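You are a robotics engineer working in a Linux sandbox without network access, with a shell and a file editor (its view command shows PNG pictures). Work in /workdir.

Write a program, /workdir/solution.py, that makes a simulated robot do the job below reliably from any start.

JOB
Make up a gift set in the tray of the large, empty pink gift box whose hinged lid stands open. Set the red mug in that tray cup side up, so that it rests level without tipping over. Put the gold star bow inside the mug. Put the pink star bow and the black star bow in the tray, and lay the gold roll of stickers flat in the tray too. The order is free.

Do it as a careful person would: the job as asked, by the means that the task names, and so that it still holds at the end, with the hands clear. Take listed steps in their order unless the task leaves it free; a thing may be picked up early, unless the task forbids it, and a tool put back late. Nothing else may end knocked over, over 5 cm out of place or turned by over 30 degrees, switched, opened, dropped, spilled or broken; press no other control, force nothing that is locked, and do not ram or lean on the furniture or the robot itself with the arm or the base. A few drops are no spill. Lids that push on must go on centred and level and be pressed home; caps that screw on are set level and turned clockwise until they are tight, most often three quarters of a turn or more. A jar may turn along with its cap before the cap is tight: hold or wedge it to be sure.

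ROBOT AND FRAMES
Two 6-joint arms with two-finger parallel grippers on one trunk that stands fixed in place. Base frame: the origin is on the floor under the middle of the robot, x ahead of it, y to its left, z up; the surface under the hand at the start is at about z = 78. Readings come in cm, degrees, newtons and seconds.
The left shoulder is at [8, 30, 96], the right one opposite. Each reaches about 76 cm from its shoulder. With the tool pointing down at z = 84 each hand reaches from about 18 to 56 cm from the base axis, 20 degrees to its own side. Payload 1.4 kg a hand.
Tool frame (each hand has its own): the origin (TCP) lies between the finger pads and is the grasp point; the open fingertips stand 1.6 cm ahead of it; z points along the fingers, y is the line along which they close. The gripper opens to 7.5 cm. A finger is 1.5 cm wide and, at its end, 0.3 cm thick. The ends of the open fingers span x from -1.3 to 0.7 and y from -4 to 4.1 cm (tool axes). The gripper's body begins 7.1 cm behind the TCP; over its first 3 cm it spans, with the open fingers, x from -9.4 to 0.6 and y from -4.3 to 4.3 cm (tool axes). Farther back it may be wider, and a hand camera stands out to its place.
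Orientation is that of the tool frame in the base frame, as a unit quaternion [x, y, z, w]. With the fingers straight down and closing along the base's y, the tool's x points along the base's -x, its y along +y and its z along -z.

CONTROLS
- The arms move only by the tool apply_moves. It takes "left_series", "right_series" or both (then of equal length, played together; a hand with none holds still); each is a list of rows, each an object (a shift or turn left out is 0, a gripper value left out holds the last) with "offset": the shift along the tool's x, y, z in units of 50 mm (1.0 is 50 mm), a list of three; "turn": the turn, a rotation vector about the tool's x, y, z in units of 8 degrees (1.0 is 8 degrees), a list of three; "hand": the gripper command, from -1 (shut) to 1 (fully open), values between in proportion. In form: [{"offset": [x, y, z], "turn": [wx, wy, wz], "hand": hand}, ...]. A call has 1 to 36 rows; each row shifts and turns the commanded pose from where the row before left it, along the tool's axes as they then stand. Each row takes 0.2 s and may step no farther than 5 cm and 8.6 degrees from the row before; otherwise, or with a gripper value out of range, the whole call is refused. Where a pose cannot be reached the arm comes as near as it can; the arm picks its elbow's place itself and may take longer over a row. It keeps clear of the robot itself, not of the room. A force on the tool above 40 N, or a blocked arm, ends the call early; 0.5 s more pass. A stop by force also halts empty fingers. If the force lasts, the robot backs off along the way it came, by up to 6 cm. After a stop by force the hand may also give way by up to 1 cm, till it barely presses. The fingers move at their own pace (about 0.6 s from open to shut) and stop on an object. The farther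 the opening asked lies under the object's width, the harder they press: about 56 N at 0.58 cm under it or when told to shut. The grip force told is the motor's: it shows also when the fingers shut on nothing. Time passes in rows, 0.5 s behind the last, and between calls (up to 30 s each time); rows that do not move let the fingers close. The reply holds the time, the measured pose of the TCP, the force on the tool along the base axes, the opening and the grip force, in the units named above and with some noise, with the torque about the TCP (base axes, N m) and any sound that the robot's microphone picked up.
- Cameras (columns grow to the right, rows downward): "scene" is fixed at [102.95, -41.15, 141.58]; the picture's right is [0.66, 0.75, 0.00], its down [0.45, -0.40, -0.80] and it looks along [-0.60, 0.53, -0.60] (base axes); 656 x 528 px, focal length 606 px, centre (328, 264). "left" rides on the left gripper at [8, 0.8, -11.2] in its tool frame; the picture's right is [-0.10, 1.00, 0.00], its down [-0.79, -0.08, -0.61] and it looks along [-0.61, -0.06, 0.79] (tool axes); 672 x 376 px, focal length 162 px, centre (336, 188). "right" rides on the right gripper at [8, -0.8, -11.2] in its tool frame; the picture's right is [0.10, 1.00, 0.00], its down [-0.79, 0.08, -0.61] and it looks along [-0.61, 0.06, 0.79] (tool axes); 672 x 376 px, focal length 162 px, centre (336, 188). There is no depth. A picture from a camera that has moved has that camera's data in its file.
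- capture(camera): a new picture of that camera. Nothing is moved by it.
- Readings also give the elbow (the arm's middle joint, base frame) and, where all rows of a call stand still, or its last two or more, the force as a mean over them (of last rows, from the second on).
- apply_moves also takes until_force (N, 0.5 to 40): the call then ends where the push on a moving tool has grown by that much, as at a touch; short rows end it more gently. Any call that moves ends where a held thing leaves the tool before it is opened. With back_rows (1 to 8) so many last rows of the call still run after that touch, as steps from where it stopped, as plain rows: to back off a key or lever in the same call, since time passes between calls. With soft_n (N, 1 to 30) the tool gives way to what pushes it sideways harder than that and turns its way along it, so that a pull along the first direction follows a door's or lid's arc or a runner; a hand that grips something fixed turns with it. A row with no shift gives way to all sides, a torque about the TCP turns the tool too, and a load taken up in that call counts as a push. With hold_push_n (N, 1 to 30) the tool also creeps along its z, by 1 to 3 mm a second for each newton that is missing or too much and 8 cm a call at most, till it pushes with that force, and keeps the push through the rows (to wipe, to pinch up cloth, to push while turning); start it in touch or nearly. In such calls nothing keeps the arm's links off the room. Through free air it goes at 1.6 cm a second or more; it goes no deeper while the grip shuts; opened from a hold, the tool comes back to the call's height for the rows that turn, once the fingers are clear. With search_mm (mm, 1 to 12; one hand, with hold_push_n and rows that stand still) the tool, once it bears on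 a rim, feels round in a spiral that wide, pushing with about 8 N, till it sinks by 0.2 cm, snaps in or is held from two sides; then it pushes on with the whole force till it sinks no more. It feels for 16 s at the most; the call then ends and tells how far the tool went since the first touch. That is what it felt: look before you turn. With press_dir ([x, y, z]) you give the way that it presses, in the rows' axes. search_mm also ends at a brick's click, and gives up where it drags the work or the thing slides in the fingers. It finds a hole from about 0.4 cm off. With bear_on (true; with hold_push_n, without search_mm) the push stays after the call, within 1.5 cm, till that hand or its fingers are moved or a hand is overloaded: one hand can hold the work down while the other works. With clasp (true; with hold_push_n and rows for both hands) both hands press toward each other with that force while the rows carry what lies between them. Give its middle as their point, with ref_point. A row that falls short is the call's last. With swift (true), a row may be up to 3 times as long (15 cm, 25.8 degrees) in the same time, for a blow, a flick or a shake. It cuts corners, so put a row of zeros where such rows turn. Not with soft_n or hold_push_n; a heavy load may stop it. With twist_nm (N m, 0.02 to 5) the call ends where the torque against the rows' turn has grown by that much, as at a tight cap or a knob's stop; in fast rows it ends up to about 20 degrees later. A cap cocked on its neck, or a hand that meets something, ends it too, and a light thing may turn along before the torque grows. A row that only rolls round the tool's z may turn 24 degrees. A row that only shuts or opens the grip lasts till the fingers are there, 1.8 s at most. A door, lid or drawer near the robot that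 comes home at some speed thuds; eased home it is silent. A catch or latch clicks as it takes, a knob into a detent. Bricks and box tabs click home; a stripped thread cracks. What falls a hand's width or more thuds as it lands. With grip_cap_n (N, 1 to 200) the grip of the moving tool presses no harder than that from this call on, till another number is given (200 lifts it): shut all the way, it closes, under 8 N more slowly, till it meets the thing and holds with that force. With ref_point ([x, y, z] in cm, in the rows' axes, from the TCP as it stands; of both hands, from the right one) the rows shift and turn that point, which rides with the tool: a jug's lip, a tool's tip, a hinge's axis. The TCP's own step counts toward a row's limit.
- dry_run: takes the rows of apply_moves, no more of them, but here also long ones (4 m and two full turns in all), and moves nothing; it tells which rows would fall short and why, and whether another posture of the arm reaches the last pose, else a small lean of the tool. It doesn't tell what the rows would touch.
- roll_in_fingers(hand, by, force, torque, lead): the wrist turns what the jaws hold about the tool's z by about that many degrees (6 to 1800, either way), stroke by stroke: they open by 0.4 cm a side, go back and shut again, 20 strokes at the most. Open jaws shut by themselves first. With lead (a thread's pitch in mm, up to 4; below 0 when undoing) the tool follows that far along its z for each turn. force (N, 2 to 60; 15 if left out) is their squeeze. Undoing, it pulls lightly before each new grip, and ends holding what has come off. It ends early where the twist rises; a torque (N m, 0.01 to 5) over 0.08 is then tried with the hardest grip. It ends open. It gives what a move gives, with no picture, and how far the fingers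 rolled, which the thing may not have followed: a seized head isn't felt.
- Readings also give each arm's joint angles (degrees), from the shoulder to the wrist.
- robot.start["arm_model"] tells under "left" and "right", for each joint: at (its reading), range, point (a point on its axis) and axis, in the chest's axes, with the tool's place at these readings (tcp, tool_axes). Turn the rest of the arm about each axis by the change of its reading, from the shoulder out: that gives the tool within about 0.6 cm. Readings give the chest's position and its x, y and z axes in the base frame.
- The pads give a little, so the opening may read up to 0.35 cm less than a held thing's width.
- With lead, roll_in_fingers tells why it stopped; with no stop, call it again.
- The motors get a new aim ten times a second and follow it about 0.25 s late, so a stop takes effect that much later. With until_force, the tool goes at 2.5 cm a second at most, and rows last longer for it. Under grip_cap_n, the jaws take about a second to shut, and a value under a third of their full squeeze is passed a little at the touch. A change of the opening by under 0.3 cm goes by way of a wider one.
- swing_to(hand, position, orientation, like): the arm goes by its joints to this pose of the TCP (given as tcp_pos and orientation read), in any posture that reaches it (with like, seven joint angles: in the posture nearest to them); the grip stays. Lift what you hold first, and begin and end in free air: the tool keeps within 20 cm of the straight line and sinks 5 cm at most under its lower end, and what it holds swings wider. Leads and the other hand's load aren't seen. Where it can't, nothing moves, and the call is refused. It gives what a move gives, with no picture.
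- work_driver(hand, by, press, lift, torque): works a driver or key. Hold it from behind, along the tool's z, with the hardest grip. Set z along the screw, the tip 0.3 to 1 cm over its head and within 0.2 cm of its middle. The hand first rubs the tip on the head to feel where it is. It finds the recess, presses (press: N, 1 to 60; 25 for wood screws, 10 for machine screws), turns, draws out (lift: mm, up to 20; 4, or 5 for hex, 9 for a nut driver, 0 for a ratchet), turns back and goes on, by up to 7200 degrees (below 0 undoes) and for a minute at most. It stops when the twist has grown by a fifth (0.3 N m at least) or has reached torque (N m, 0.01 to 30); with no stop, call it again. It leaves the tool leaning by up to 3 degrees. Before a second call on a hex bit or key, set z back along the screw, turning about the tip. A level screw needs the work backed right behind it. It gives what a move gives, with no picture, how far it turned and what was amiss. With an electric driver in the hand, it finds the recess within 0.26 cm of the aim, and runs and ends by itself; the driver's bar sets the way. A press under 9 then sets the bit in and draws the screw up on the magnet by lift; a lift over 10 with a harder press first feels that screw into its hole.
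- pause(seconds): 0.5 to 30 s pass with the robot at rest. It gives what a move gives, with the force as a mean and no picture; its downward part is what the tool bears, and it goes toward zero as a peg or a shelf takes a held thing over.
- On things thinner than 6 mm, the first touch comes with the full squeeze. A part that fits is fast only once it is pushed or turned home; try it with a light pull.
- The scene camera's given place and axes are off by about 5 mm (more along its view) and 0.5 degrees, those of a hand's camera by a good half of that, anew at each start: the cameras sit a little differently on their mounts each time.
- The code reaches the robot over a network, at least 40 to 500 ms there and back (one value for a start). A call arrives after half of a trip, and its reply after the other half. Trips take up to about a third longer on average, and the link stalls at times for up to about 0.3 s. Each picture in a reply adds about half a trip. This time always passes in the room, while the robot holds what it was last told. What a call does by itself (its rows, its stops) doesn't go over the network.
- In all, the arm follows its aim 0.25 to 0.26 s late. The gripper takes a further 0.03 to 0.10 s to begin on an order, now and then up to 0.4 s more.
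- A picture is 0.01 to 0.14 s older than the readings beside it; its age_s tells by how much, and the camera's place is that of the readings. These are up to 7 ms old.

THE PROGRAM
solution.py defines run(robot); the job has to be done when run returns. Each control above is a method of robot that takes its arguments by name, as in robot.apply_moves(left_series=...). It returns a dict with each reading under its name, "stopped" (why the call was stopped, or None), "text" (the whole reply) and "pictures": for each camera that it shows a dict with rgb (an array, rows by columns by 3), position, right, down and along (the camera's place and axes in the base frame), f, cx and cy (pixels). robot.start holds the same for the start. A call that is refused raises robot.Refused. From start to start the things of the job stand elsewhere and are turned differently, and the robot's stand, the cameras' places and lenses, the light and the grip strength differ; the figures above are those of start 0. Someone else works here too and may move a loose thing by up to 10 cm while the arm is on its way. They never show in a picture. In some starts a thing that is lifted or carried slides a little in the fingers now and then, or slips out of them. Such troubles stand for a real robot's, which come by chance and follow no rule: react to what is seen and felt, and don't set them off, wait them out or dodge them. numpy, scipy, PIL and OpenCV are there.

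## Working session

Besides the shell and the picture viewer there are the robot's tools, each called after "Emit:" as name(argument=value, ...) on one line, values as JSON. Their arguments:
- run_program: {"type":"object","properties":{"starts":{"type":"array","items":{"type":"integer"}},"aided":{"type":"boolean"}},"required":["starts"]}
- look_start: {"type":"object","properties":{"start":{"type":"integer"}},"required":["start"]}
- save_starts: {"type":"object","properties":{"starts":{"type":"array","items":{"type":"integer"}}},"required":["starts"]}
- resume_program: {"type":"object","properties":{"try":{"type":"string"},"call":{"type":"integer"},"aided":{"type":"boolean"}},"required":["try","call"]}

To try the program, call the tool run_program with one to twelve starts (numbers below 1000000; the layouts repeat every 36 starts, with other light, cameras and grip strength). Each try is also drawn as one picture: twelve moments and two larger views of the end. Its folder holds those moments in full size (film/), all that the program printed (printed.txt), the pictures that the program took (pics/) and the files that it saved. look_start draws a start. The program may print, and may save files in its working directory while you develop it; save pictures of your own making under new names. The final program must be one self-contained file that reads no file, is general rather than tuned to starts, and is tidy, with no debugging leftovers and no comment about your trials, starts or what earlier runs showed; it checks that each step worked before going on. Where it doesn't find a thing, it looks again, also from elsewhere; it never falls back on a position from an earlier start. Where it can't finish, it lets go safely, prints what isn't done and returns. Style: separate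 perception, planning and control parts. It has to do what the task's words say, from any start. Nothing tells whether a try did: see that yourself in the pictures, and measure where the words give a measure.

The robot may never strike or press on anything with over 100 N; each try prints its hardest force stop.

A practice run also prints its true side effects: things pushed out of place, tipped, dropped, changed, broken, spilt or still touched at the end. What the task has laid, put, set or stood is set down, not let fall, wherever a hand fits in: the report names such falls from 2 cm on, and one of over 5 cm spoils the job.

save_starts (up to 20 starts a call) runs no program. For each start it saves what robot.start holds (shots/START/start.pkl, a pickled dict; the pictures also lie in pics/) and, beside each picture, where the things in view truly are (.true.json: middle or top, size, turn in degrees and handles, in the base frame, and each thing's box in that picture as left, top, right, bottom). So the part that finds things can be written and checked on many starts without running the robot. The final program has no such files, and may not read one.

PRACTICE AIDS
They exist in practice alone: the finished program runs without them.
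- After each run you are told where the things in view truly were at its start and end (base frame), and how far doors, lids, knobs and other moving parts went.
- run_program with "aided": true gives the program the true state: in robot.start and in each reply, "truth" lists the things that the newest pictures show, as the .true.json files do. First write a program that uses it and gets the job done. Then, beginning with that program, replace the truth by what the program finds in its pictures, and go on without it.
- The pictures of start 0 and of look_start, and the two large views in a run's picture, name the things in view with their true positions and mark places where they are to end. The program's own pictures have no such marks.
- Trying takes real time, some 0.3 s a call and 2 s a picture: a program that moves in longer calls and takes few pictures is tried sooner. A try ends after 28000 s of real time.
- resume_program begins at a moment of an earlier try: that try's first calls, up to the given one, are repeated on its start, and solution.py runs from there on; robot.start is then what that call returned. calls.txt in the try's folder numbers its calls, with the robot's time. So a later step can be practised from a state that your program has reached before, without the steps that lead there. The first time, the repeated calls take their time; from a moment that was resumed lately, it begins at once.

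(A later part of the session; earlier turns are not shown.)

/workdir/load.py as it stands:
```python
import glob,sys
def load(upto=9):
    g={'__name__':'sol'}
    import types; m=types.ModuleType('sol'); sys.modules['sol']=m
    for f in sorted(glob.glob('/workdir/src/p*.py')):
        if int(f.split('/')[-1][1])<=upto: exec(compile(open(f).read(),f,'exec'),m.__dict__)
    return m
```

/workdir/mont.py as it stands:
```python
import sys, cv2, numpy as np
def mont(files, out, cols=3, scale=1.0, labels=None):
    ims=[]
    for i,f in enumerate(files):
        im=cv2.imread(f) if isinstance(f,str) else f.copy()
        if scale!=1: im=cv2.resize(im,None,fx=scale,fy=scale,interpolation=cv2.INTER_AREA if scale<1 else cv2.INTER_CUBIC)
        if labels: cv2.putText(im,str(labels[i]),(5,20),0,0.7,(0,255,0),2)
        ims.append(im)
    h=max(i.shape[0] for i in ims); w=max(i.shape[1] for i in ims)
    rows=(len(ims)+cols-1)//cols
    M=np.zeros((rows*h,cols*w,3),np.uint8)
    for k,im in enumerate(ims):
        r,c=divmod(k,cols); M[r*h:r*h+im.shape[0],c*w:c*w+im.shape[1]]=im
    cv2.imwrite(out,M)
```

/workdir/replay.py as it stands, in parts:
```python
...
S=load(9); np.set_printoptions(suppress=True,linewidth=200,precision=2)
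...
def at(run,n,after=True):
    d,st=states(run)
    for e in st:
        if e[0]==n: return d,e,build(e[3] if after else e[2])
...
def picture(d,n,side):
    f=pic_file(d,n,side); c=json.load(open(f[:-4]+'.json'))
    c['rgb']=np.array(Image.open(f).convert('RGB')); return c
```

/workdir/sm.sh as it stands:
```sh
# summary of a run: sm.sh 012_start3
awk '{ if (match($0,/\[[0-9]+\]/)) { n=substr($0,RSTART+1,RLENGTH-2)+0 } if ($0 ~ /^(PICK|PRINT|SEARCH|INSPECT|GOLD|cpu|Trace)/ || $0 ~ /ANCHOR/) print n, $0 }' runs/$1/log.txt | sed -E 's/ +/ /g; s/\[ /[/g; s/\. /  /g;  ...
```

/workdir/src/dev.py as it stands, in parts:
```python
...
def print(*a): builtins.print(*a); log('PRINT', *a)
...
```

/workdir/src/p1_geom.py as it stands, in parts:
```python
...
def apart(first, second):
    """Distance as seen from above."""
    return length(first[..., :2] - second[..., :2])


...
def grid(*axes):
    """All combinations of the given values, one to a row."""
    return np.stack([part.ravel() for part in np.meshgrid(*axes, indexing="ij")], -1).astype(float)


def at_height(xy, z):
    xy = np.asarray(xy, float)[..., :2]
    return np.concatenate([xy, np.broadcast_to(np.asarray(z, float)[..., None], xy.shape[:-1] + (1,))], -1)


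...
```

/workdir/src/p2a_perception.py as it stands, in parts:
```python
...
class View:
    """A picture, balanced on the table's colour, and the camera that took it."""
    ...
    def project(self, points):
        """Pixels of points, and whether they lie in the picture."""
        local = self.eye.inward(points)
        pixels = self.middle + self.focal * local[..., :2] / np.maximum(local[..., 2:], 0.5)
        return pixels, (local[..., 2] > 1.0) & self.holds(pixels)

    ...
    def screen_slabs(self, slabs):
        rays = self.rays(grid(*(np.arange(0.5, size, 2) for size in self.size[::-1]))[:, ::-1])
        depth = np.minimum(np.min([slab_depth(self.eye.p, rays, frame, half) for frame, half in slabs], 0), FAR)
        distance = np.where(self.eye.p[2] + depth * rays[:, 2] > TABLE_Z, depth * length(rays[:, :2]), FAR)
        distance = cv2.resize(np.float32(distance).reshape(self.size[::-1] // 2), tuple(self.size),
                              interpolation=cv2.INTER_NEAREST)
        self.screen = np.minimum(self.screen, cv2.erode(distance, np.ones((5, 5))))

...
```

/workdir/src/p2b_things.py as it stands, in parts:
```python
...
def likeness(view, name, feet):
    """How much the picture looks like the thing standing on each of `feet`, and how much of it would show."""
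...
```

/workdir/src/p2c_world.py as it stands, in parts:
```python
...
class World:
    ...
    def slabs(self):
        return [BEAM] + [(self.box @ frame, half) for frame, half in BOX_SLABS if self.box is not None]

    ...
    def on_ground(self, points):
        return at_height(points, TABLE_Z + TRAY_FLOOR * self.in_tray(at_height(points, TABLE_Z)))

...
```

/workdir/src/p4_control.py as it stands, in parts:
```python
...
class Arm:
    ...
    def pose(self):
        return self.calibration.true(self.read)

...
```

Emit:
run_program(starts=[142,250,235,200,201,202,203,204], aided=true)

```text
start 142: the program ran to its end; ended at 275 s after 179 calls; force stops 0; side effects: none; picture: runs/032_start142/film.png
truly, at the start (base frame, cm): mug middle [65.9, 8.3, 82.7], turned 75.0 degrees; pink large magnetic gift box tray top [67.0, -19.0, 78.2], turned -92.0 degrees; star bow middle [39.2, 26.3, 78.9], turned -105.0 degrees; star bow middle [29.1, 11.9, 78.9], turned -103.0 degrees; star bow middle [29.0, 20.8, 78.9], turned -172.0 degrees; seal sticker roll middle [34.3, -27.4, 79.5], turned -105.0 degrees; cord offcut middle [36.9, -37.0, 78.2]; black rag middle [37.4, -13.0, 78.2]; ribbon spool middle [58.0, 49.0, 79.4], turned -164.0 degrees; large magnetic gift box middle [67.0, -19.0, 81.5], turned -92.0 degrees; sliding gift box middle [56.0, 65.0, 80.2], turned -180.0 degrees; gold magnetic gift box ribbon tab middle [75.8, 15.0, 79.3], turned to 0.0 degrees (shut -150.0, open 150.0); pink sliding gift box ribbon tab middle [78.4, 39.0, 80.3], turned to -0.0 degrees (shut -150.0, open 150.0); gold magnetic gift box lid middle [80.8, 15.0, 82.9], turned to -0.0 degrees (shut 0.0, open 125.0); pink magnetic gift box ribbon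 tab middle [68.3, 63.0, 79.6], turned to 0.0 degrees (shut -150.0, open 150.0)
truly, at the end (base frame, cm): mug middle [71.7, -23.1, 83.0], turned 74.0 degrees; pink large magnetic gift box tray top [67.0, -19.0, 78.2], turned -92.0 degrees; star bow middle [71.2, -24.7, 79.9], turned -108.0 degrees; star bow middle [64.6, -9.9, 79.2], turned -166.0 degrees; star bow middle [61.3, -28.2, 79.2], turned 123.0 degrees; seal sticker roll middle [62.7, -18.3, 79.8], turned -85.0 degrees; cord offcut middle [36.9, -37.0, 78.2]; sliding gift box middle [56.0, 65.0, 80.2], turned -180.0 degrees; ribbon spool middle [58.0, 49.0, 79.4], turned -164.0 degrees; smoothing block middle [56.0, 82.0, 79.1], turned -100.0 degrees
truly, parts that move: gold magnetic gift box ribbon tab turns from -150 (shut) to 150 (open) degrees: 0 at the start, 0 to 0 on the way, 0 at the end; pink sliding gift box ribbon tab turns from -150 (shut) to 150 (open) degrees: -0 at the start, -0 to -0 on the way, -0 at the end; gold magnetic gift box lid turns from 0 (shut) to 125 (open) degrees: -0 at the start, -0 to -0 on the way, -0 at the end; pink magnetic gift box ribbon tab turns from -150 (shut) to 150 (open) degrees: 0 at the start, 0 to 0 on the way, 0 at the end; pink large magnetic gift box lid turns from 0 (shut) to 125 (open) degrees: 125 at the start, 125 to 125 on the way, 125 at the end; pink sliding gift box drawer slides from 0 (shut) to 100 (open) mm: -0 at the start, -0 to -0 on the way, -0 at the end; pink large magnetic gift box ribbon tab turns from -150 (shut) to 150 (open) degrees: -124.6 at the start, -124.6 to -124.6 on the way, -124.6 at the end
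The gift set is made up.

start 250: the program ran to its end; ended at 375 s after 213 calls; force stops 0; side effects: none; picture: runs/032_start250/film.png
truly, at the start (base frame, cm): mug middle [65.9, 8.3, 82.7], turned 75.0 degrees; pink large magnetic gift box tray top [67.0, -19.0, 78.2], turned -92.0 degrees; star bow middle [39.2, 26.3, 78.9], turned -105.0 degrees; star bow middle [29.1, 11.9, 78.9], turned -103.0 degrees; star bow middle [29.0, 20.8, 78.9], turned -172.0 degrees; seal sticker roll middle [34.3, -27.4, 79.5], turned -105.0 degrees; cord offcut middle [36.9, -37.0, 78.2]; black rag middle [37.4, -13.0, 78.2]; ribbon spool middle [58.0, 49.0, 79.4], turned -164.0 degrees; large magnetic gift box middle [67.0, -19.0, 81.5], turned -92.0 degrees; sliding gift box middle [56.0, 65.0, 80.2], turned -180.0 degrees; gold magnetic gift box ribbon tab middle [75.8, 15.0, 79.3], turned to 0.0 degrees (shut -150.0, open 150.0); pink sliding gift box ribbon tab middle [78.4, 39.0, 80.3], turned to -0.0 degrees (shut -150.0, open 150.0); pink magnetic gift box ribbon tab middle [68.3, 63.0, 79.6], turned to 0.0 degrees (shut -150.0, open 150.0); gold magnetic gift box lid middle [80.8, 15.0, 82.9], turned to -0.0 degrees (shut 0.0, open 125.0)
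truly, at the end (base frame, cm): mug middle [68.3, -26.9, 83.0], turned 23.0 degrees; pink large magnetic gift box tray top [67.0, -19.0, 78.2], turned -92.0 degrees; star bow middle [59.0, -29.7, 79.2], turned -164.0 degrees; star bow middle [63.1, -18.3, 79.2], turned 130.0 degrees; seal sticker roll middle [63.1, -10.4, 79.8], turned -48.0 degrees; cord offcut middle [36.9, -37.0, 78.2]; ribbon spool middle [58.0, 49.0, 79.4], turned -164.0 degrees
truly, parts that move: gold magnetic gift box ribbon tab turns from -150 (shut) to 150 (open) degrees: 0 at the start, 0 to 0 on the way, 0 at the end; pink sliding gift box ribbon tab turns from -150 (shut) to 150 (open) degrees: -0 at the start, -0 to -0 on the way, -0 at the end; pink magnetic gift box ribbon tab turns from -150 (shut) to 150 (open) degrees: 0 at the start, 0 to 0 on the way, 0 at the end; gold magnetic gift box lid turns from 0 (shut) to 125 (open) degrees: -0 at the start, -0 to -0 on the way, -0 at the end; pink large magnetic gift box lid turns from 0 (shut) to 125 (open) degrees: 125 at the start, 125 to 125 on the way, 125 at the end; pink sliding gift box drawer slides from 0 (shut) to 100 (open) mm: -0 at the start, -0 to -0 on the way, -0 at the end; pink magnetic gift box lid turns from 0 (shut) to 125 (open) degrees: -0 at the start, -0 to -0 on the way, -0 at the end; pink large magnetic gift box ribbon tab turns from -150 (shut) to 150 (open) degrees: -124.6 at the start, -124.6 to -124.6 on the way, -124.6 at the end
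The gift set is made up.

start 235: the program ran to its end; ended at 290 s after 166 calls; force stops 0; side effects: none; picture: runs/032_start235/film.png
truly, at the start (base frame, cm): mug middle [58.5, -25.2, 82.7], turned -121.0 degrees; pink large magnetic gift box tray top [51.6, -57.3, 78.2], turned -137.0 degrees; star bow middle [63.8, -12.2, 78.9], turned -61.0 degrees; star bow middle [40.9, -19.2, 78.9], turned -29.0 degrees; star bow middle [50.2, 1.3, 78.9], turned -12.0 degrees; seal sticker roll middle [27.6, -45.7, 79.5], turned -179.0 degrees; black rag middle [34.9, -32.1, 78.2]; cord offcut middle [17.6, -48.7, 78.2]; large magnetic gift box middle [51.6, -57.3, 81.5], turned -137.0 degrees; gold magnetic gift box ribbon tab middle [81.8, -39.4, 79.3], turned to 0.0 degrees (shut -150.0, open 150.0)
truly, at the end (base frame, cm): mug middle [50.0, -57.2, 83.0], turned -161.0 degrees; pink large magnetic gift box tray top [51.6, -57.3, 78.2], turned -137.0 degrees; star bow middle [51.4, -56.7, 79.9], turned -91.0 degrees; star bow middle [40.7, -59.0, 79.2], turned -86.0 degrees; star bow middle [45.7, -64.4, 79.2], turned -87.0 degrees; seal sticker roll middle [54.1, -47.5, 79.8], turned 157.0 degrees; cord offcut middle [17.6, -48.7, 78.2]; large magnetic gift box middle [51.6, -57.3, 81.5], turned -137.0 degrees; black rag middle [34.9, -32.1, 78.2]; pink large magnetic gift box lid middle [65.8, -72.5, 96.8], turned to 125.0 degrees (shut 0.0, open 125.0)
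truly, parts that move: gold magnetic gift box ribbon tab turns from -150 (shut) to 150 (open) degrees: 0 at the start, 0 to 0 on the way, 0 at the end; pink large magnetic gift box lid turns from 0 (shut) to 125 (open) degrees: 125 at the start, 125 to 125 on the way, 125 at the end; gold magnetic gift box lid turns from 0 (shut) to 125 (open) degrees: -0 at the start, -0 to -0 on the way, -0 at the end; pink sliding gift box ribbon tab turns from -150 (shut) to 150 (open) degrees: -0 at the start, -0 to -0 on the way, -0 at the end; pink large magnetic gift box ribbon tab turns from -150 (shut) to 150 (open) degrees: -124.6 at the start, -124.6 to -124.6 on the way, -124.6 at the end
The gift set is made up.

start 200: the program ran to its end; ended at 302 s after 162 calls; force stops 0; side effects: none; picture: runs/032_start200/film.png
truly, at the start (base frame, cm): mug middle [64.0, -16.0, 82.7], turned 118.0 degrees; pink large magnetic gift box tray top [72.0, -49.0, 78.2], turned -92.0 degrees; star bow middle [55.1, -0.2, 78.9], turned 69.0 degrees; star bow middle [49.7, -20.9, 78.9], turned -115.0 degrees; star bow middle [33.8, -24.0, 78.9], turned 75.0 degrees; seal sticker roll middle [39.0, -56.3, 79.5], turned -86.0 degrees; black rag middle [42.4, -43.0, 78.2]; sliding gift box middle [61.0, 35.0, 80.2], turned -180.0 degrees; ribbon spool middle [63.0, 19.0, 79.4], turned -164.0 degrees; smoothing block middle [61.0, 52.0, 79.1], turned -100.0 degrees; pink magnetic gift box ribbon tab middle [73.3, 33.0, 79.6], turned to 0.0 degrees (shut -150.0, open 150.0); large magnetic gift box middle [72.0, -49.0, 81.5], turned -92.0 degrees; cord offcut middle [41.9, -67.0, 78.2]; pink magnetic gift box lid middle [79.6, 33.0, 83.9], turned to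 -0.0 degrees (shut 0.0, open 125.0); magnetic gift box middle [81.0, 33.0, 81.0], turned -90.0 degrees; gold magnetic gift box ribbon tab middle [80.8, -15.0, 79.3], turned to 0.0 degrees (shut -150.0, open 150.0)
truly, at the end (base frame, cm): mug middle [66.7, -58.6, 83.0], turned 46.0 degrees; pink large magnetic gift box tray top [72.0, -49.0, 78.2], turned -92.0 degrees; star bow middle [65.4, -59.9, 79.9], turned -16.0 degrees; star bow middle [70.8, -42.6, 79.2], turned -138.0 degrees; star bow middle [65.2, -37.9, 79.2], turned 54.0 degrees; seal sticker roll middle [68.0, -49.9, 79.8], turned -24.0 degrees; cord offcut middle [41.9, -67.0, 78.2]; black rag middle [42.4, -43.0, 78.2]; smoothing block middle [61.0, 52.0, 79.1], turned -100.0 degrees; sliding gift box middle [61.0, 35.0, 80.2], turned -180.0 degrees; large magnetic gift box middle [72.0, -49.0, 81.5], turned -92.0 degrees
truly, parts that move: pink magnetic gift box ribbon tab turns from -150 (shut) to 150 (open) degrees: 0 at the start, 0 to 0 on the way, 0 at the end; pink magnetic gift box lid turns from 0 (shut) to 125 (open) degrees: -0 at the start, -0 to -0 on the way, -0 at the end; gold magnetic gift box ribbon tab turns from -150 (shut) to 150 (open) degrees: 0 at the start, 0 to 0 on the way, 0 at the end; pink sliding gift box ribbon tab turns from -150 (shut) to 150 (open) degrees: -0 at the start, -0 to -0 on the way, -0 at the end; gold magnetic gift box lid turns from 0 (shut) to 125 (open) degrees: -0 at the start, -0 to -0 on the way, -0 at the end; pink sliding gift box drawer slides from 0 (shut) to 100 (open) mm: -0 at the start, -0 to -0 on the way, -0 at the end; pink large magnetic gift box lid turns from 0 (shut) to 125 (open) degrees: 125 at the start, 125 to 125 on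 the way, 125 at the end; pink large magnetic gift box ribbon tab turns from -150 (shut) to 150 (open) degrees: -124.6 at the start, -124.6 to -124.6 on the way, -124.6 at the end
The gift set is made up.

start 201: the program ran to its end; ended at 342 s after 207 calls; force stops 0; side effects: none; picture: runs/032_start201/film.png
truly, at the start (base frame, cm): mug middle [65.6, 19.9, 82.7], turned -158.0 degrees; pink large magnetic gift box tray top [77.0, -14.0, 78.2], turned -92.0 degrees; star bow middle [49.4, 38.6, 78.9], turned 42.0 degrees; star bow middle [54.1, 10.6, 78.9], turned -24.0 degrees; star bow middle [34.8, 11.6, 78.9], turned -61.0 degrees; seal sticker roll middle [45.1, -23.3, 79.5], turned -67.0 degrees; cord offcut middle [46.9, -32.0, 78.2]; black rag middle [47.4, -8.0, 78.2]; ribbon spool middle [68.0, 54.0, 79.4], turned -164.0 degrees; large magnetic gift box middle [77.0, -14.0, 81.5], turned -92.0 degrees
truly, at the end (base frame, cm): mug middle [70.4, -7.3, 83.0], turned 75.0 degrees; pink large magnetic gift box tray top [77.0, -14.0, 78.2], turned -92.0 degrees; star bow middle [72.7, -24.5, 79.2], turned -61.0 degrees; star bow middle [69.6, -20.0, 79.2], turned -148.0 degrees; seal sticker roll middle [73.3, -15.5, 79.8], turned -68.0 degrees; cord offcut middle [46.9, -32.0, 78.2]; ribbon spool middle [68.0, 54.0, 79.4], turned -164.0 degrees
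truly, parts that move: pink magnetic gift box ribbon tab turns from -150 (shut) to 150 (open) degrees: 0 at the start, 0 to 0 on the way, 0 at the end; pink sliding gift box ribbon tab turns from -150 (shut) to 150 (open) degrees: -0 at the start, -0 to -0 on the way, -0 at the end; gold magnetic gift box ribbon tab turns from -150 (shut) to 150 (open) degrees: 0 at the start, 0 to 0 on the way, 0 at the end; gold magnetic gift box lid turns from 0 (shut) to 125 (open) degrees: -0 at the start, -0 to -0 on the way, -0 at the end; pink sliding gift box drawer slides from 0 (shut) to 100 (open) mm: -0 at the start, -0 to -0 on the way, -0 at the end; pink large magnetic gift box lid turns from 0 (shut) to 125 (open) degrees: 125 at the start, 125 to 125 on the way, 125 at the end; pink large magnetic gift box ribbon tab turns from -150 (shut) to 150 (open) degrees: -124.6 at the start, -124.6 to -124.6 on the way, -124.6 at the end
The gift set is made up.

start 202: the program ran to its end; ended at 394 s after 199 calls; force stops 0; side effects: none; picture: runs/032_start202/film.png
truly, at the start (base frame, cm): mug middle [57.0, 18.9, 82.7], turned 34.0 degrees; star bow middle [47.3, 29.3, 78.9], turned 180.0 degrees; star bow middle [30.5, 13.6, 78.9], turned -154.0 degrees; star bow middle [38.1, 27.4, 78.9], turned 98.0 degrees; seal sticker roll middle [31.5, -23.1, 79.5], turned -48.0 degrees; cord offcut middle [41.9, -32.0, 78.2]; black rag middle [42.4, -8.0, 78.2]; ribbon spool middle [63.0, 54.0, 79.4], turned -164.0 degrees; large magnetic gift box middle [72.0, -14.0, 81.5], turned -92.0 degrees; gold magnetic gift box ribbon tab middle [80.8, 20.0, 79.3], turned to 0.0 degrees (shut -150.0, open 150.0)
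truly, at the end (base frame, cm): mug middle [67.7, -3.5, 83.0], turned 3.0 degrees; pink large magnetic gift box tray top [72.0, -14.0, 78.2], turned -92.0 degrees; star bow middle [30.5, 13.6, 78.9], turned -154.0 degrees; star bow middle [68.6, -23.3, 79.2], turned 49.0 degrees; seal sticker roll middle [68.9, -13.9, 79.8], turned -85.0 degrees; cord offcut middle [41.9, -32.0, 78.2]; ribbon spool middle [63.0, 54.0, 79.4], turned -164.0 degrees; sliding gift box middle [61.0, 70.0, 80.2], turned -180.0 degrees
truly, parts that move: gold magnetic gift box ribbon tab turns from -150 (shut) to 150 (open) degrees: 0 at the start, 0 to 0 on the way, 0 at the end; gold magnetic gift box lid turns from 0 (shut) to 125 (open) degrees: -0 at the start, -0 to -0 on the way, -0 at the end; pink sliding gift box ribbon tab turns from -150 (shut) to 150 (open) degrees: -0 at the start, -0 to -0 on the way, -0 at the end; pink sliding gift box drawer slides from 0 (shut) to 100 (open) mm: -0 at the start, -0 to -0 on the way, -0 at the end; pink large magnetic gift box lid turns from 0 (shut) to 125 (open) degrees: 125 at the start, 125 to 125 on the way, 125 at the end; pink large magnetic gift box ribbon tab turns from -150 (shut) to 150 (open) degrees: -124.6 at the start, -124.6 to -124.6 on the way, -124.6 at the end; pink magnetic gift box ribbon tab turns from -150 (shut) to 150 (open) degrees: 0 at the start, 0 to 0 on the way, 0 at the end; pink magnetic gift box lid turns from 0 (shut) to 125 (open) degrees: -0 at the start, -0 to -0 on the way, -0 at the end
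Setback: the black star bow is not where it was
Not done: pink star bow

start 203: the program ran to its end; ended at 431 s after 235 calls; force stops 0; side effects: none; picture: runs/032_start203/film.png
truly, at the start (base frame, cm): mug middle [63.2, 19.7, 82.7], turned -159.0 degrees; pink large magnetic gift box tray top [67.0, -9.0, 78.2], turned -92.0 degrees; star bow middle [38.1, 42.5, 78.9], turned 169.0 degrees; star bow middle [35.5, 14.8, 78.9], turned -116.0 degrees; star bow middle [38.9, 33.9, 78.9], turned 23.0 degrees; seal sticker roll middle [26.9, -21.3, 79.5], turned 98.0 degrees; cord offcut middle [36.9, -27.0, 78.2]; black rag middle [37.4, -3.0, 78.2]; ribbon spool middle [58.0, 59.0, 79.4], turned -164.0 degrees; large magnetic gift box middle [67.0, -9.0, 81.5], turned -92.0 degrees; gold magnetic gift box ribbon tab middle [75.8, 25.0, 79.3], turned to 0.0 degrees (shut -150.0, open 150.0); gold magnetic gift box lid middle [80.8, 25.0, 82.9], turned to -0.0 degrees (shut 0.0, open 125.0); magnetic gift box middle [82.0, 25.0, 80.5], turned -90.0 degrees; pink sliding gift box ribbon tab middle [78.4, 49.0, 80.3], turned to -0.0 degrees (shut -150.0, open 150.0)
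truly, at the end (base frame, cm): mug middle [62.3, 1.5, 83.0], turned -158.0 degrees; star bow middle [61.4, -8.1, 79.2], turned -172.0 degrees; star bow middle [62.5, -16.8, 79.2], turned -56.0 degrees; seal sticker roll middle [70.3, -12.1, 79.8], turned 52.0 degrees; ribbon spool middle [58.0, 59.0, 79.4], turned -164.0 degrees; cord offcut middle [36.9, -27.0, 78.2]; sliding gift box middle [56.0, 75.0, 80.2], turned -180.0 degrees; pink magnetic gift box ribbon tab middle [68.3, 73.0, 79.6], turned to 0.0 degrees (shut -150.0, open 150.0)
truly, parts that move: gold magnetic gift box ribbon tab turns from -150 (shut) to 150 (open) degrees: 0 at the start, 0 to 0 on the way, 0 at the end; gold magnetic gift box lid turns from 0 (shut) to 125 (open) degrees: -0 at the start, -0 to -0 on the way, -0 at the end; pink sliding gift box ribbon tab turns from -150 (shut) to 150 (open) degrees: -0 at the start, -0 to -0 on the way, -0 at the end; pink magnetic gift box ribbon tab turns from -150 (shut) to 150 (open) degrees: 0 at the start, 0 to 0 on the way, 0 at the end; pink magnetic gift box lid turns from 0 (shut) to 125 (open) degrees: -0 at the start, -0 to -0 on the way, -0 at the end; pink sliding gift box drawer slides from 0 (shut) to 100 (open) mm: -0 at the start, -0 to -0 on the way, -0 at the end; pink large magnetic gift box lid turns from 0 (shut) to 125 (open) degrees: 125 at the start, 125 to 125 on the way, 125 at the end; pink large magnetic gift box ribbon tab turns from -150 (shut) to 150 (open) degrees: -124.6 at the start, -124.7 to -124.6 on the way, -124.7 at the end
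Setback: the gold star bow is not where it was
Not done: pink star bow

start 204: the program ran to its end; ended at 298 s after 165 calls; force stops 0; side effects: none; picture: runs/032_start204/film.png
truly, at the start (base frame, cm): mug middle [56.2, 31.0, 82.7], turned 99.0 degrees; pink large magnetic gift box tray top [72.0, -9.0, 78.2], turned -92.0 degrees; star bow middle [50.2, 43.7, 78.9], turned -98.0 degrees; star bow middle [42.3, 23.2, 78.9], turned -14.0 degrees; star bow middle [34.5, 16.1, 78.9], turned 15.0 degrees; seal sticker roll middle [54.1, -20.0, 79.5], turned 6.0 degrees; cord offcut middle [41.9, -27.0, 78.2]; black rag middle [42.4, -3.0, 78.2]; ribbon spool middle [63.0, 59.0, 79.4], turned -164.0 degrees; sliding gift box middle [61.0, 75.0, 80.2], turned -180.0 degrees; large magnetic gift box middle [72.0, -9.0, 81.5], turned -92.0 degrees
truly, at the end (base frame, cm): mug middle [67.4, 2.6, 83.0], turned 19.0 degrees; pink large magnetic gift box tray top [72.0, -9.0, 78.2], turned -92.0 degrees; star bow middle [65.5, 2.1, 79.9], turned 167.0 degrees; star bow middle [68.9, -6.9, 79.2], turned -68.0 degrees; star bow middle [64.5, -13.9, 79.2], turned -46.0 degrees; seal sticker roll middle [69.1, -18.8, 79.8], turned -15.0 degrees; ribbon spool middle [63.0, 59.0, 79.4], turned -164.0 degrees; cord offcut middle [41.9, -27.0, 78.2]; sliding gift box middle [61.0, 75.0, 80.2], turned -180.0 degrees
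truly, parts that move: pink sliding gift box ribbon tab turns from -150 (shut) to 150 (open) degrees: -0 at the start, -0 to -0 on the way, -0 at the end; gold magnetic gift box ribbon tab turns from -150 (shut) to 150 (open) degrees: 0 at the start, 0 to 0 on the way, 0 at the end; gold magnetic gift box lid turns from 0 (shut) to 125 (open) degrees: -0 at the start, -0 to -0 on the way, -0 at the end; pink magnetic gift box lid turns from 0 (shut) to 125 (open) degrees: -0 at the start, -0 to -0 on the way, -0 at the end; pink sliding gift box drawer slides from 0 (shut) to 100 (open) mm: -0 at the start, -0 to -0 on the way, -0 at the end; pink magnetic gift box ribbon tab turns from -150 (shut) to 150 (open) degrees: 0 at the start, 0 to 0 on the way, 0 at the end; pink large magnetic gift box lid turns from 0 (shut) to 125 (open) degrees: 125 at the start, 125 to 125 on the way, 125 at the end; pink large magnetic gift box ribbon tab turns from -150 (shut) to 150 (open) degrees: -124.6 at the start, -124.6 to -124.6 on the way, -124.6 at the end
Setback: the gold star bow is not where it was
The gift set is made up.
```

```bash
cd /workdir && for s in 202 203; do ./sm.sh 032_start$s | uniq -f1 | head -16; done; grep -A1 "LOOK" runs/032_start202/log.txt | grep -v "^--" | grep -v rows | sed -E 's/ +/ /g; s/\[ /[/g; s/twist.*\|/|/' | cut -c1-170 | head -24
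```

```text
1 PICK gold star bow left [-2 20 0] rim 0 -> red mug [55.97 16.89 87.5 ] cost 0.3
32 GOLD True
35 PICK gold roll of stickers right [53 40 -0] rim 0 -> tray [68.47 -14.93 78.3 ] cost 2.4
67 SEARCH ['gold roll of stickers'] {'gold roll of stickers'}
110 PICK black star bow left [-6 20 0] rim 0 -> table [36 6 78] cost 4.0
117 PRINT Setback: the black star bow is not where it was
120 PICK black star bow right [54 45 -0] rim 0 -> tray [68.87 -24.22 79.3 ] cost 3.2
156 PICK red mug left [-15 60 0] rim -1 -> tray [66.63 -4.08 78.3 ] cost 2.9
193 SEARCH [] {'red mug'}
199 PRINT Not done: pink star bow
199 cpu 91.056009733
0 SEARCH ['red mug'] set()
5 PICK gold star bow left [39 30 0] rim 0 -> red mug [64.37 18.87 87.5 ] cost 0.7
11 PRINT Setback: the gold star bow is not where it was
13 PICK gold star bow left [22 30 -0] rim 0 -> red mug [64.37 18.87 87.5 ] cost 0.4
44 PICK gold roll of stickers right [79 45 0] rim 0 -> tray [70.06 -13.51 78.3 ] cost 3.6
74 PICK pink star bow right [56 30 0] rim 0 -> tray [60.57 -9.57 78.3 ] cost 1.2
104 PICK black star bow left [4 20 0] rim 0 -> table [36 9 78] cost 2.0
135 PICK black star bow right [53 30 -0] rim 0 -> tray [61.72 -18.18 78.3 ] cost 0.3
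170 PICK red mug left [-31 55 0] rim 1 -> tray [63.84 0.37 78.3 ] cost 2.1
202 SEARCH ['pink star bow'] {'red mug'}
230 SEARCH [] set()
235 PRINT Not done: pink star bow
235 cpu 115.505330476
LOOK [0] scene None | red mu[56. 16.9] gold r[31.8 -23.9] gold s[47.5 27.7] black [38.3 25.5] pink s[85.1 45.5] h30
 truth mug[55.8 16.9 82.7] star[47.7 28.4 78.9] star[30.8 12.8 78.9] star[38.5 26.5 78.9] seal[31.6 -24. 79.5]
LOOK [0] left True | red mu[56. 16.9] gold r[31.8 -23.9] gold s[47.8 28.3] black [38.6 26.4] pink s[85.1 45.5] h30
 truth mug[55.8 16.9 82.7] star[47.7 28.4 78.9] star[30.8 12.8 78.9] star[38.5 26.5 78.9] seal[31.6 -24. 79.5]
LOOK [0] right True | red mu[56. 16.9] gold r[31.8 -24.1] gold s[47.8 28.3] black [38.6 26.4] pink s[85.1 45.5] h30
 truth mug[55.8 16.9 82.7] star[47.7 28.4 78.9] star[30.8 12.8 78.9] star[38.5 26.5 78.9] seal[31.6 -24. 79.5]
LOOK [6] left True | red mu[56.7 16.6] gold r[31.8 -24.1] gold s[48.1 28.6] black [39.4 26.6] pink s[85.1 45.5] h3
 truth mug[55.8 16.9 82.7] star[47.7 28.4 78.9] star[30.8 12.8 78.9] star[38.5 26.5 78.9] seal[31.6 -24. 79.5]
LOOK [8] left True | red mu[56.7 16.6] gold r[31.8 -24.1] gold s[48. 28.7] black [39.4 26.6] pink s[85.1 45.5] h3
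 truth mug[55.8 16.9 82.7] star[47.7 28.4 78.9]<tool [1.6 -0.2 4.3]> star[30.8 12.8 78.9] star[38.5 26.5 78.9] seal[31.6 -24. 79.5]
LOOK [19] left True | red mu[56.3 16.9] gold r[31.8 -24.1] black [39.4 26.6] pink s[85.1 45.5] h3
 truth mug[55.8 16.9 82.7] star[55.6 17. 91.7]tilt1<tool [0.2 -0. 0.9]> star[30.8 12.8 78.9] star[38.5 26.5 78.9] seal[31.6 -24. 79.5]
LOOK [21] left True | red mu[56.2 16.9] gold r[31.8 -24.1] black [39.4 26.6] pink s[85.1 45.5] h3
 truth mug[55.8 16.9 82.7]<tool [2.7 -0.1 8.4]> star[55.8 16.9 90.7]<tool [0.1 -0.1 0.9]> star[30.8 12.8 78.9] star[38.5 26.5 78.9] seal[31.6 -24. 79.5]
LOOK [30] left True | red mu[56.2 16.9] gold r[31.8 -24.1] black [39.4 26.6] pink s[85.1 45.5] h3
 truth mug[55.8 16.9 82.7] star[56.2 16.9 79.6] star[30.8 12.8 78.9] star[38.5 26.5 78.9] seal[31.6 -24. 79.5]
LOOK [31] scene None | red mu[56.2 16.9] gold r[31.8 -24.1] black [39.4 26.6] pink s[85.1 45.5] h3
 truth mug[55.8 16.9 82.7] star[56.2 16.9 79.6] star[30.8 12.8 78.9] star[38.5 26.5 78.9] seal[31.6 -24. 79.5]
LOOK_INTO_MUG [] set()
LOOK [34] left True | red mu[56.2 16.9] gold r[31.8 -24.1] black [38.6 26.3] pink s[85.1 45.5] h3
 truth mug[55.8 16.9 82.7] star[56.2 16.9 79.6] star[30.8 12.8 78.9] star[38.5 26.5 78.9] seal[31.6 -24. 79.5]
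LOOK [40] right True | red mu[56.2 16.9] gold r[32. -23.8] black [38.6 26.3] pink s[85.1 45.5] h3
 truth mug[55.8 16.9 82.7] star[56.2 16.9 79.6] star[30.8 12.8 78.9] star[38.5 26.5 78.9] seal[31.6 -24. 79.5]
LOOK [42] right True | red mu[56.2 16.9] gold r[32. -23.8] black [38.6 26.3] pink s[85.1 45.5] h3
```

```bash
cd /workdir && python -c "
from mont import mont
mont(['runs/032_start202/pics/000_scene.png','runs/032_start203/pics/000_scene.png'],'v/a.png',2,1.0)"
```

```text
(no output)
```

View /workdir/v/a.png

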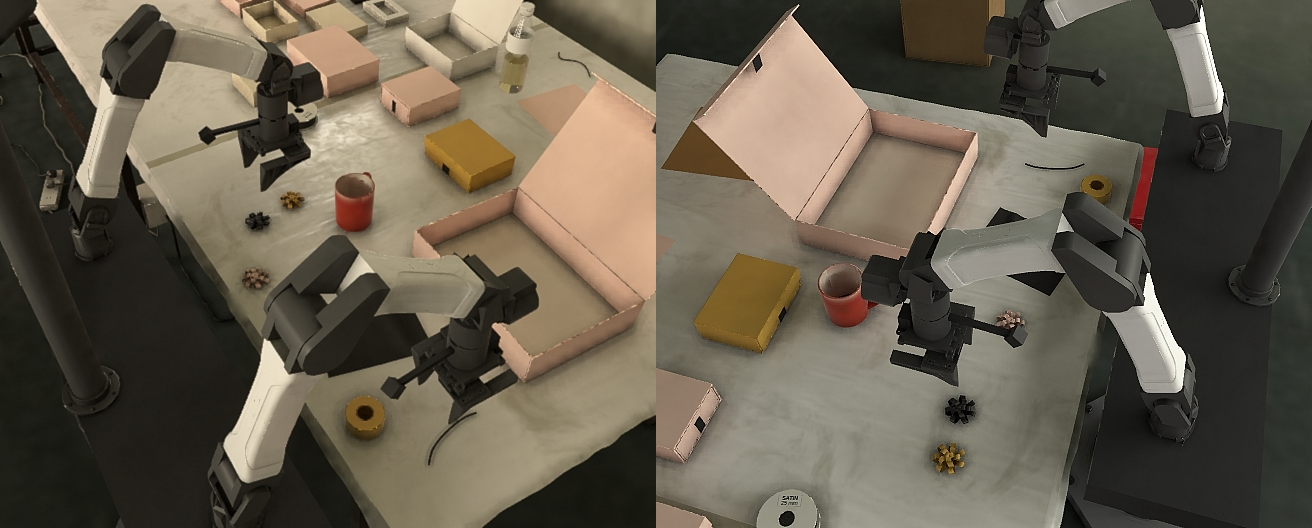

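```bash
cd /workdir && grep "LOOK \|SEARCH\|INSPECT" runs/032_start203/log.txt | sed -E 's/ +/ /g; s/\[ /[/g; s/twist.*\|/|/; s/grip.*\|/|/' | cut -c1-130 | awk 'NR>=20' | uniq -f4 | head -30; grep "LOOK \|SEARCH" runs/032_start202/log.txt | sed -E 's/ +/ /g; s/\[ /[/g; s/twist.*\|/|/' | cut -c1-130 | sed -n '12,26p'
```

```text
LOOK [78] right True | black [38.7 32.3] pink s[34.8 13.4] red mu[65.2 18.7] gold r[70.1 -13.4] h3
LOOK [80] right True | black [38.7 32.3] pink s[34.7 13.3] red mu[65.2 18.7] gold r[70.1 -13.4] h3
LOOK [92] right True | black [38.7 32.3] red mu[65.2 18.7] gold r[70.4 -13.7] h3
LOOK [102] right True | black [38.7 32.3] red mu[65.2 18.7] gold r[70.4 -13.7] pink s[60.7 -9.6] h3
LOOK [109] left True | black [38.8 32.7] red mu[65.2 18.7] gold r[70.4 -13.7] pink s[60.7 -9.6] h3
LOOK [111] left True | black [39.1 32.6] red mu[65.2 18.7] gold r[70.4 -13.7] pink s[60.7 -9.6] h3
LOOK [125] left True | red mu[65.2 18.7] gold r[70.4 -13.7] pink s[60.7 -9.6] h3
LOOK [133] left True | red mu[65.2 18.7] gold r[70.4 -13.7] pink s[60.7 -9.6] black [36. 9.4] h3
LOOK [140] right True | red mu[65.2 18.7] gold r[70.4 -13.7] pink s[60.7 -9.6] black [35.6 9.4] h3
LOOK [142] right True | red mu[65.2 18.7] gold r[70.4 -13.7] pink s[60.7 -9.6] black [36. 9.4] h3
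LOOK [156] right True | red mu[65.2 18.7] gold r[70.4 -13.4] pink s[60.3 -10.3] h3
LOOK [168] right True | red mu[65.2 18.7] gold r[70.3 -13.4] pink s[60.1 -10.4] black [61.9 -18.3] h3
LOOK [175] left True | red mu[64.6 18.5] gold r[70.3 -13.4] pink s[60.1 -10.4] black [61.9 -18.3] h3
LOOK [187] left True | gold r[70.3 -13.4] pink s[60.1 -10.4] black [61.9 -18.3] h3
LOOK [201] left True | gold r[70.3 -13.4] black [62.1 -18.1] red mu[63.9 0.4] h3
SEARCH ['pink star bow'] {'red mug'}
LOOK [205] scene None | gold r[70.3 -13.4] black [62.1 -18.1] red mu[63.9 0.4] h3
LOOK [210] scene None | gold r[70.3 -13.4] black [62.1 -18.1] red mu[63.9 0.4] h4
LOOK [230] left True | gold r[70.3 -13.4] black [62.1 -18.1] red mu[63.9 0.4] pink s[78.6 47.3] h4
SEARCH [] set()
LOOK [233] scene None | gold r[70.3 -13.4] black [62.1 -18.1] red mu[63.9 0.4] pink s[78.6 47.3] h3
SEARCH [] set()
LOOK [234] scene None | gold r[70.3 -13.4] black [62.1 -18.1] red mu[63.9 0.4] pink s[78.6 47.3] h4
SEARCH [] set()
LOOK [235] scene None | gold r[70.3 -13.4] black [62.1 -18.1] red mu[63.9 0.4] pink s[78.6 47.3] h4
LOOK [42] right True | red mu[56.2 16.9] gold r[32. -23.8] black [38.6 26.3] pink s[85.1 45.5] h3
LOOK [53] right True | red mu[56.2 16.9] black [38.6 26.3] pink s[85.1 45.5] h3
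LOOK [66] right False | red mu[56.2 16.9] black [38.6 26.3] pink s[85.1 45.5] h3
LOOK [67] scene None | red mu[56.2 16.9] black [38.6 26.3] pink s[85.1 45.5] h3
SEARCH ['gold roll of stickers'] {'gold roll of stickers'}
LOOK [70] scene None | red mu[56.2 16.9] black [38.6 26.3] pink s[85.1 45.5] h3
LOOK [75] scene None | red mu[56.2 16.9] black [38.6 26.3] pink s[85.1 45.5] h3
LOOK [80] left False | red mu[56.2 16.9] black [39. 26.2] pink s[85.1 45.5] h3
LOOK [83] left True | red mu[56.2 16.9] black [38.9 26.7] pink s[85.1 45.5] h3
LOOK [86] left True | red mu[56.2 16.9] black [38.7 26.5] pink s[85.1 45.5] h3
LOOK [89] left True | red mu[56.4 16.8] black [38.7 26.5] pink s[85.1 45.5] h3
LOOK [92] left True | red mu[56.4 16.8] black [38.7 26.5] pink s[85.1 45.5] h3
LOOK [95] left False | red mu[56.4 16.8] black [38.7 26.5] pink s[85.1 45.5] h3
LOOK [100] right False | red mu[56.4 16.8] black [38.7 26.5] pink s[85.1 45.5] h3
LOOK [103] right True | red mu[56.4 16.8] black [38.7 26.5] pink s[85.1 45.5] h3
```

```bash
cd /workdir && python - <<'E'
from replay import *
import cv2
ims=[]
for run,n,pt,r in (('032_start203',201,(60.3,-10.3),70),('032_start203',205,(60.3,-10.3),45),('032_start203',230,(78.6,47.3),45),('032_start202',0,(85.1,45.5),45),('032_start202',66,(68.7,-14.9),110),('032_start202',70,(68.7,-14.9),45)):
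    d,e,(W,A,g)=at(run,n); side=e[1]; pic=picture(d,n,side); v=S.View(pic)
    if side!='scene': v.eye=A[side].pose@A[side].calibration.mount
    px=v.project(np.array([*pt,79.]))[0]
    name=S.ROLL if n in (66,70) else S.PINK_BOW
    crop=lambda a:cv2.resize(cv2.getRectSubPix(a,(2*r,2*r),tuple(map(float,px))),(210,210),interpolation=cv2.INTER_CUBIC)
    f=W.on_ground(np.array([*pt,78.]))+S.at_height(S.grid(np.arange(-2,2.1,1),np.arange(-2,2.1,1)),0); v.screen_slabs(W.slabs())
    sc,sh=S.likeness(v,name,f); print(run,n,side,'px',px.round(),'score',sc.max().round(2),'shown',sh[12].round(2),'away',S.apart(f[12],v.eye.p).round(),v.eye.p[2].round())
    g=lambda m:np.dstack([np.clip(crop(np.float32(m))*255,0,255).astype(np.uint8)]*3)
    ims.append(np.vstack([crop(pic['rgb']),g(v.member[name]),g(v.ruffled),g(v.ground)]))
Image.fromarray(np.hstack(ims)).save('v/a.png')
E
```

```text
032_start203 201 left px [169.   5.] score 0.19 shown 0.67 away 22.0 97.0
032_start203 205 scene px [265. 201.] score 0.42 shown 1.0 away 104.0 189.0
032_start203 230 left px [293. 189.] score 0.8 shown 1.0 away 41.0 106.0
032_start202 0 scene px [390. 102.] score 0.64 shown 1.0 away 148.0 182.0
032_start202 66 right px [345.  47.] score 0.09 shown 1.0 away 15.0 94.0
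032_start202 70 scene px [503. 292.] score 0.99 shown 1.0 away 93.0 182.0
```

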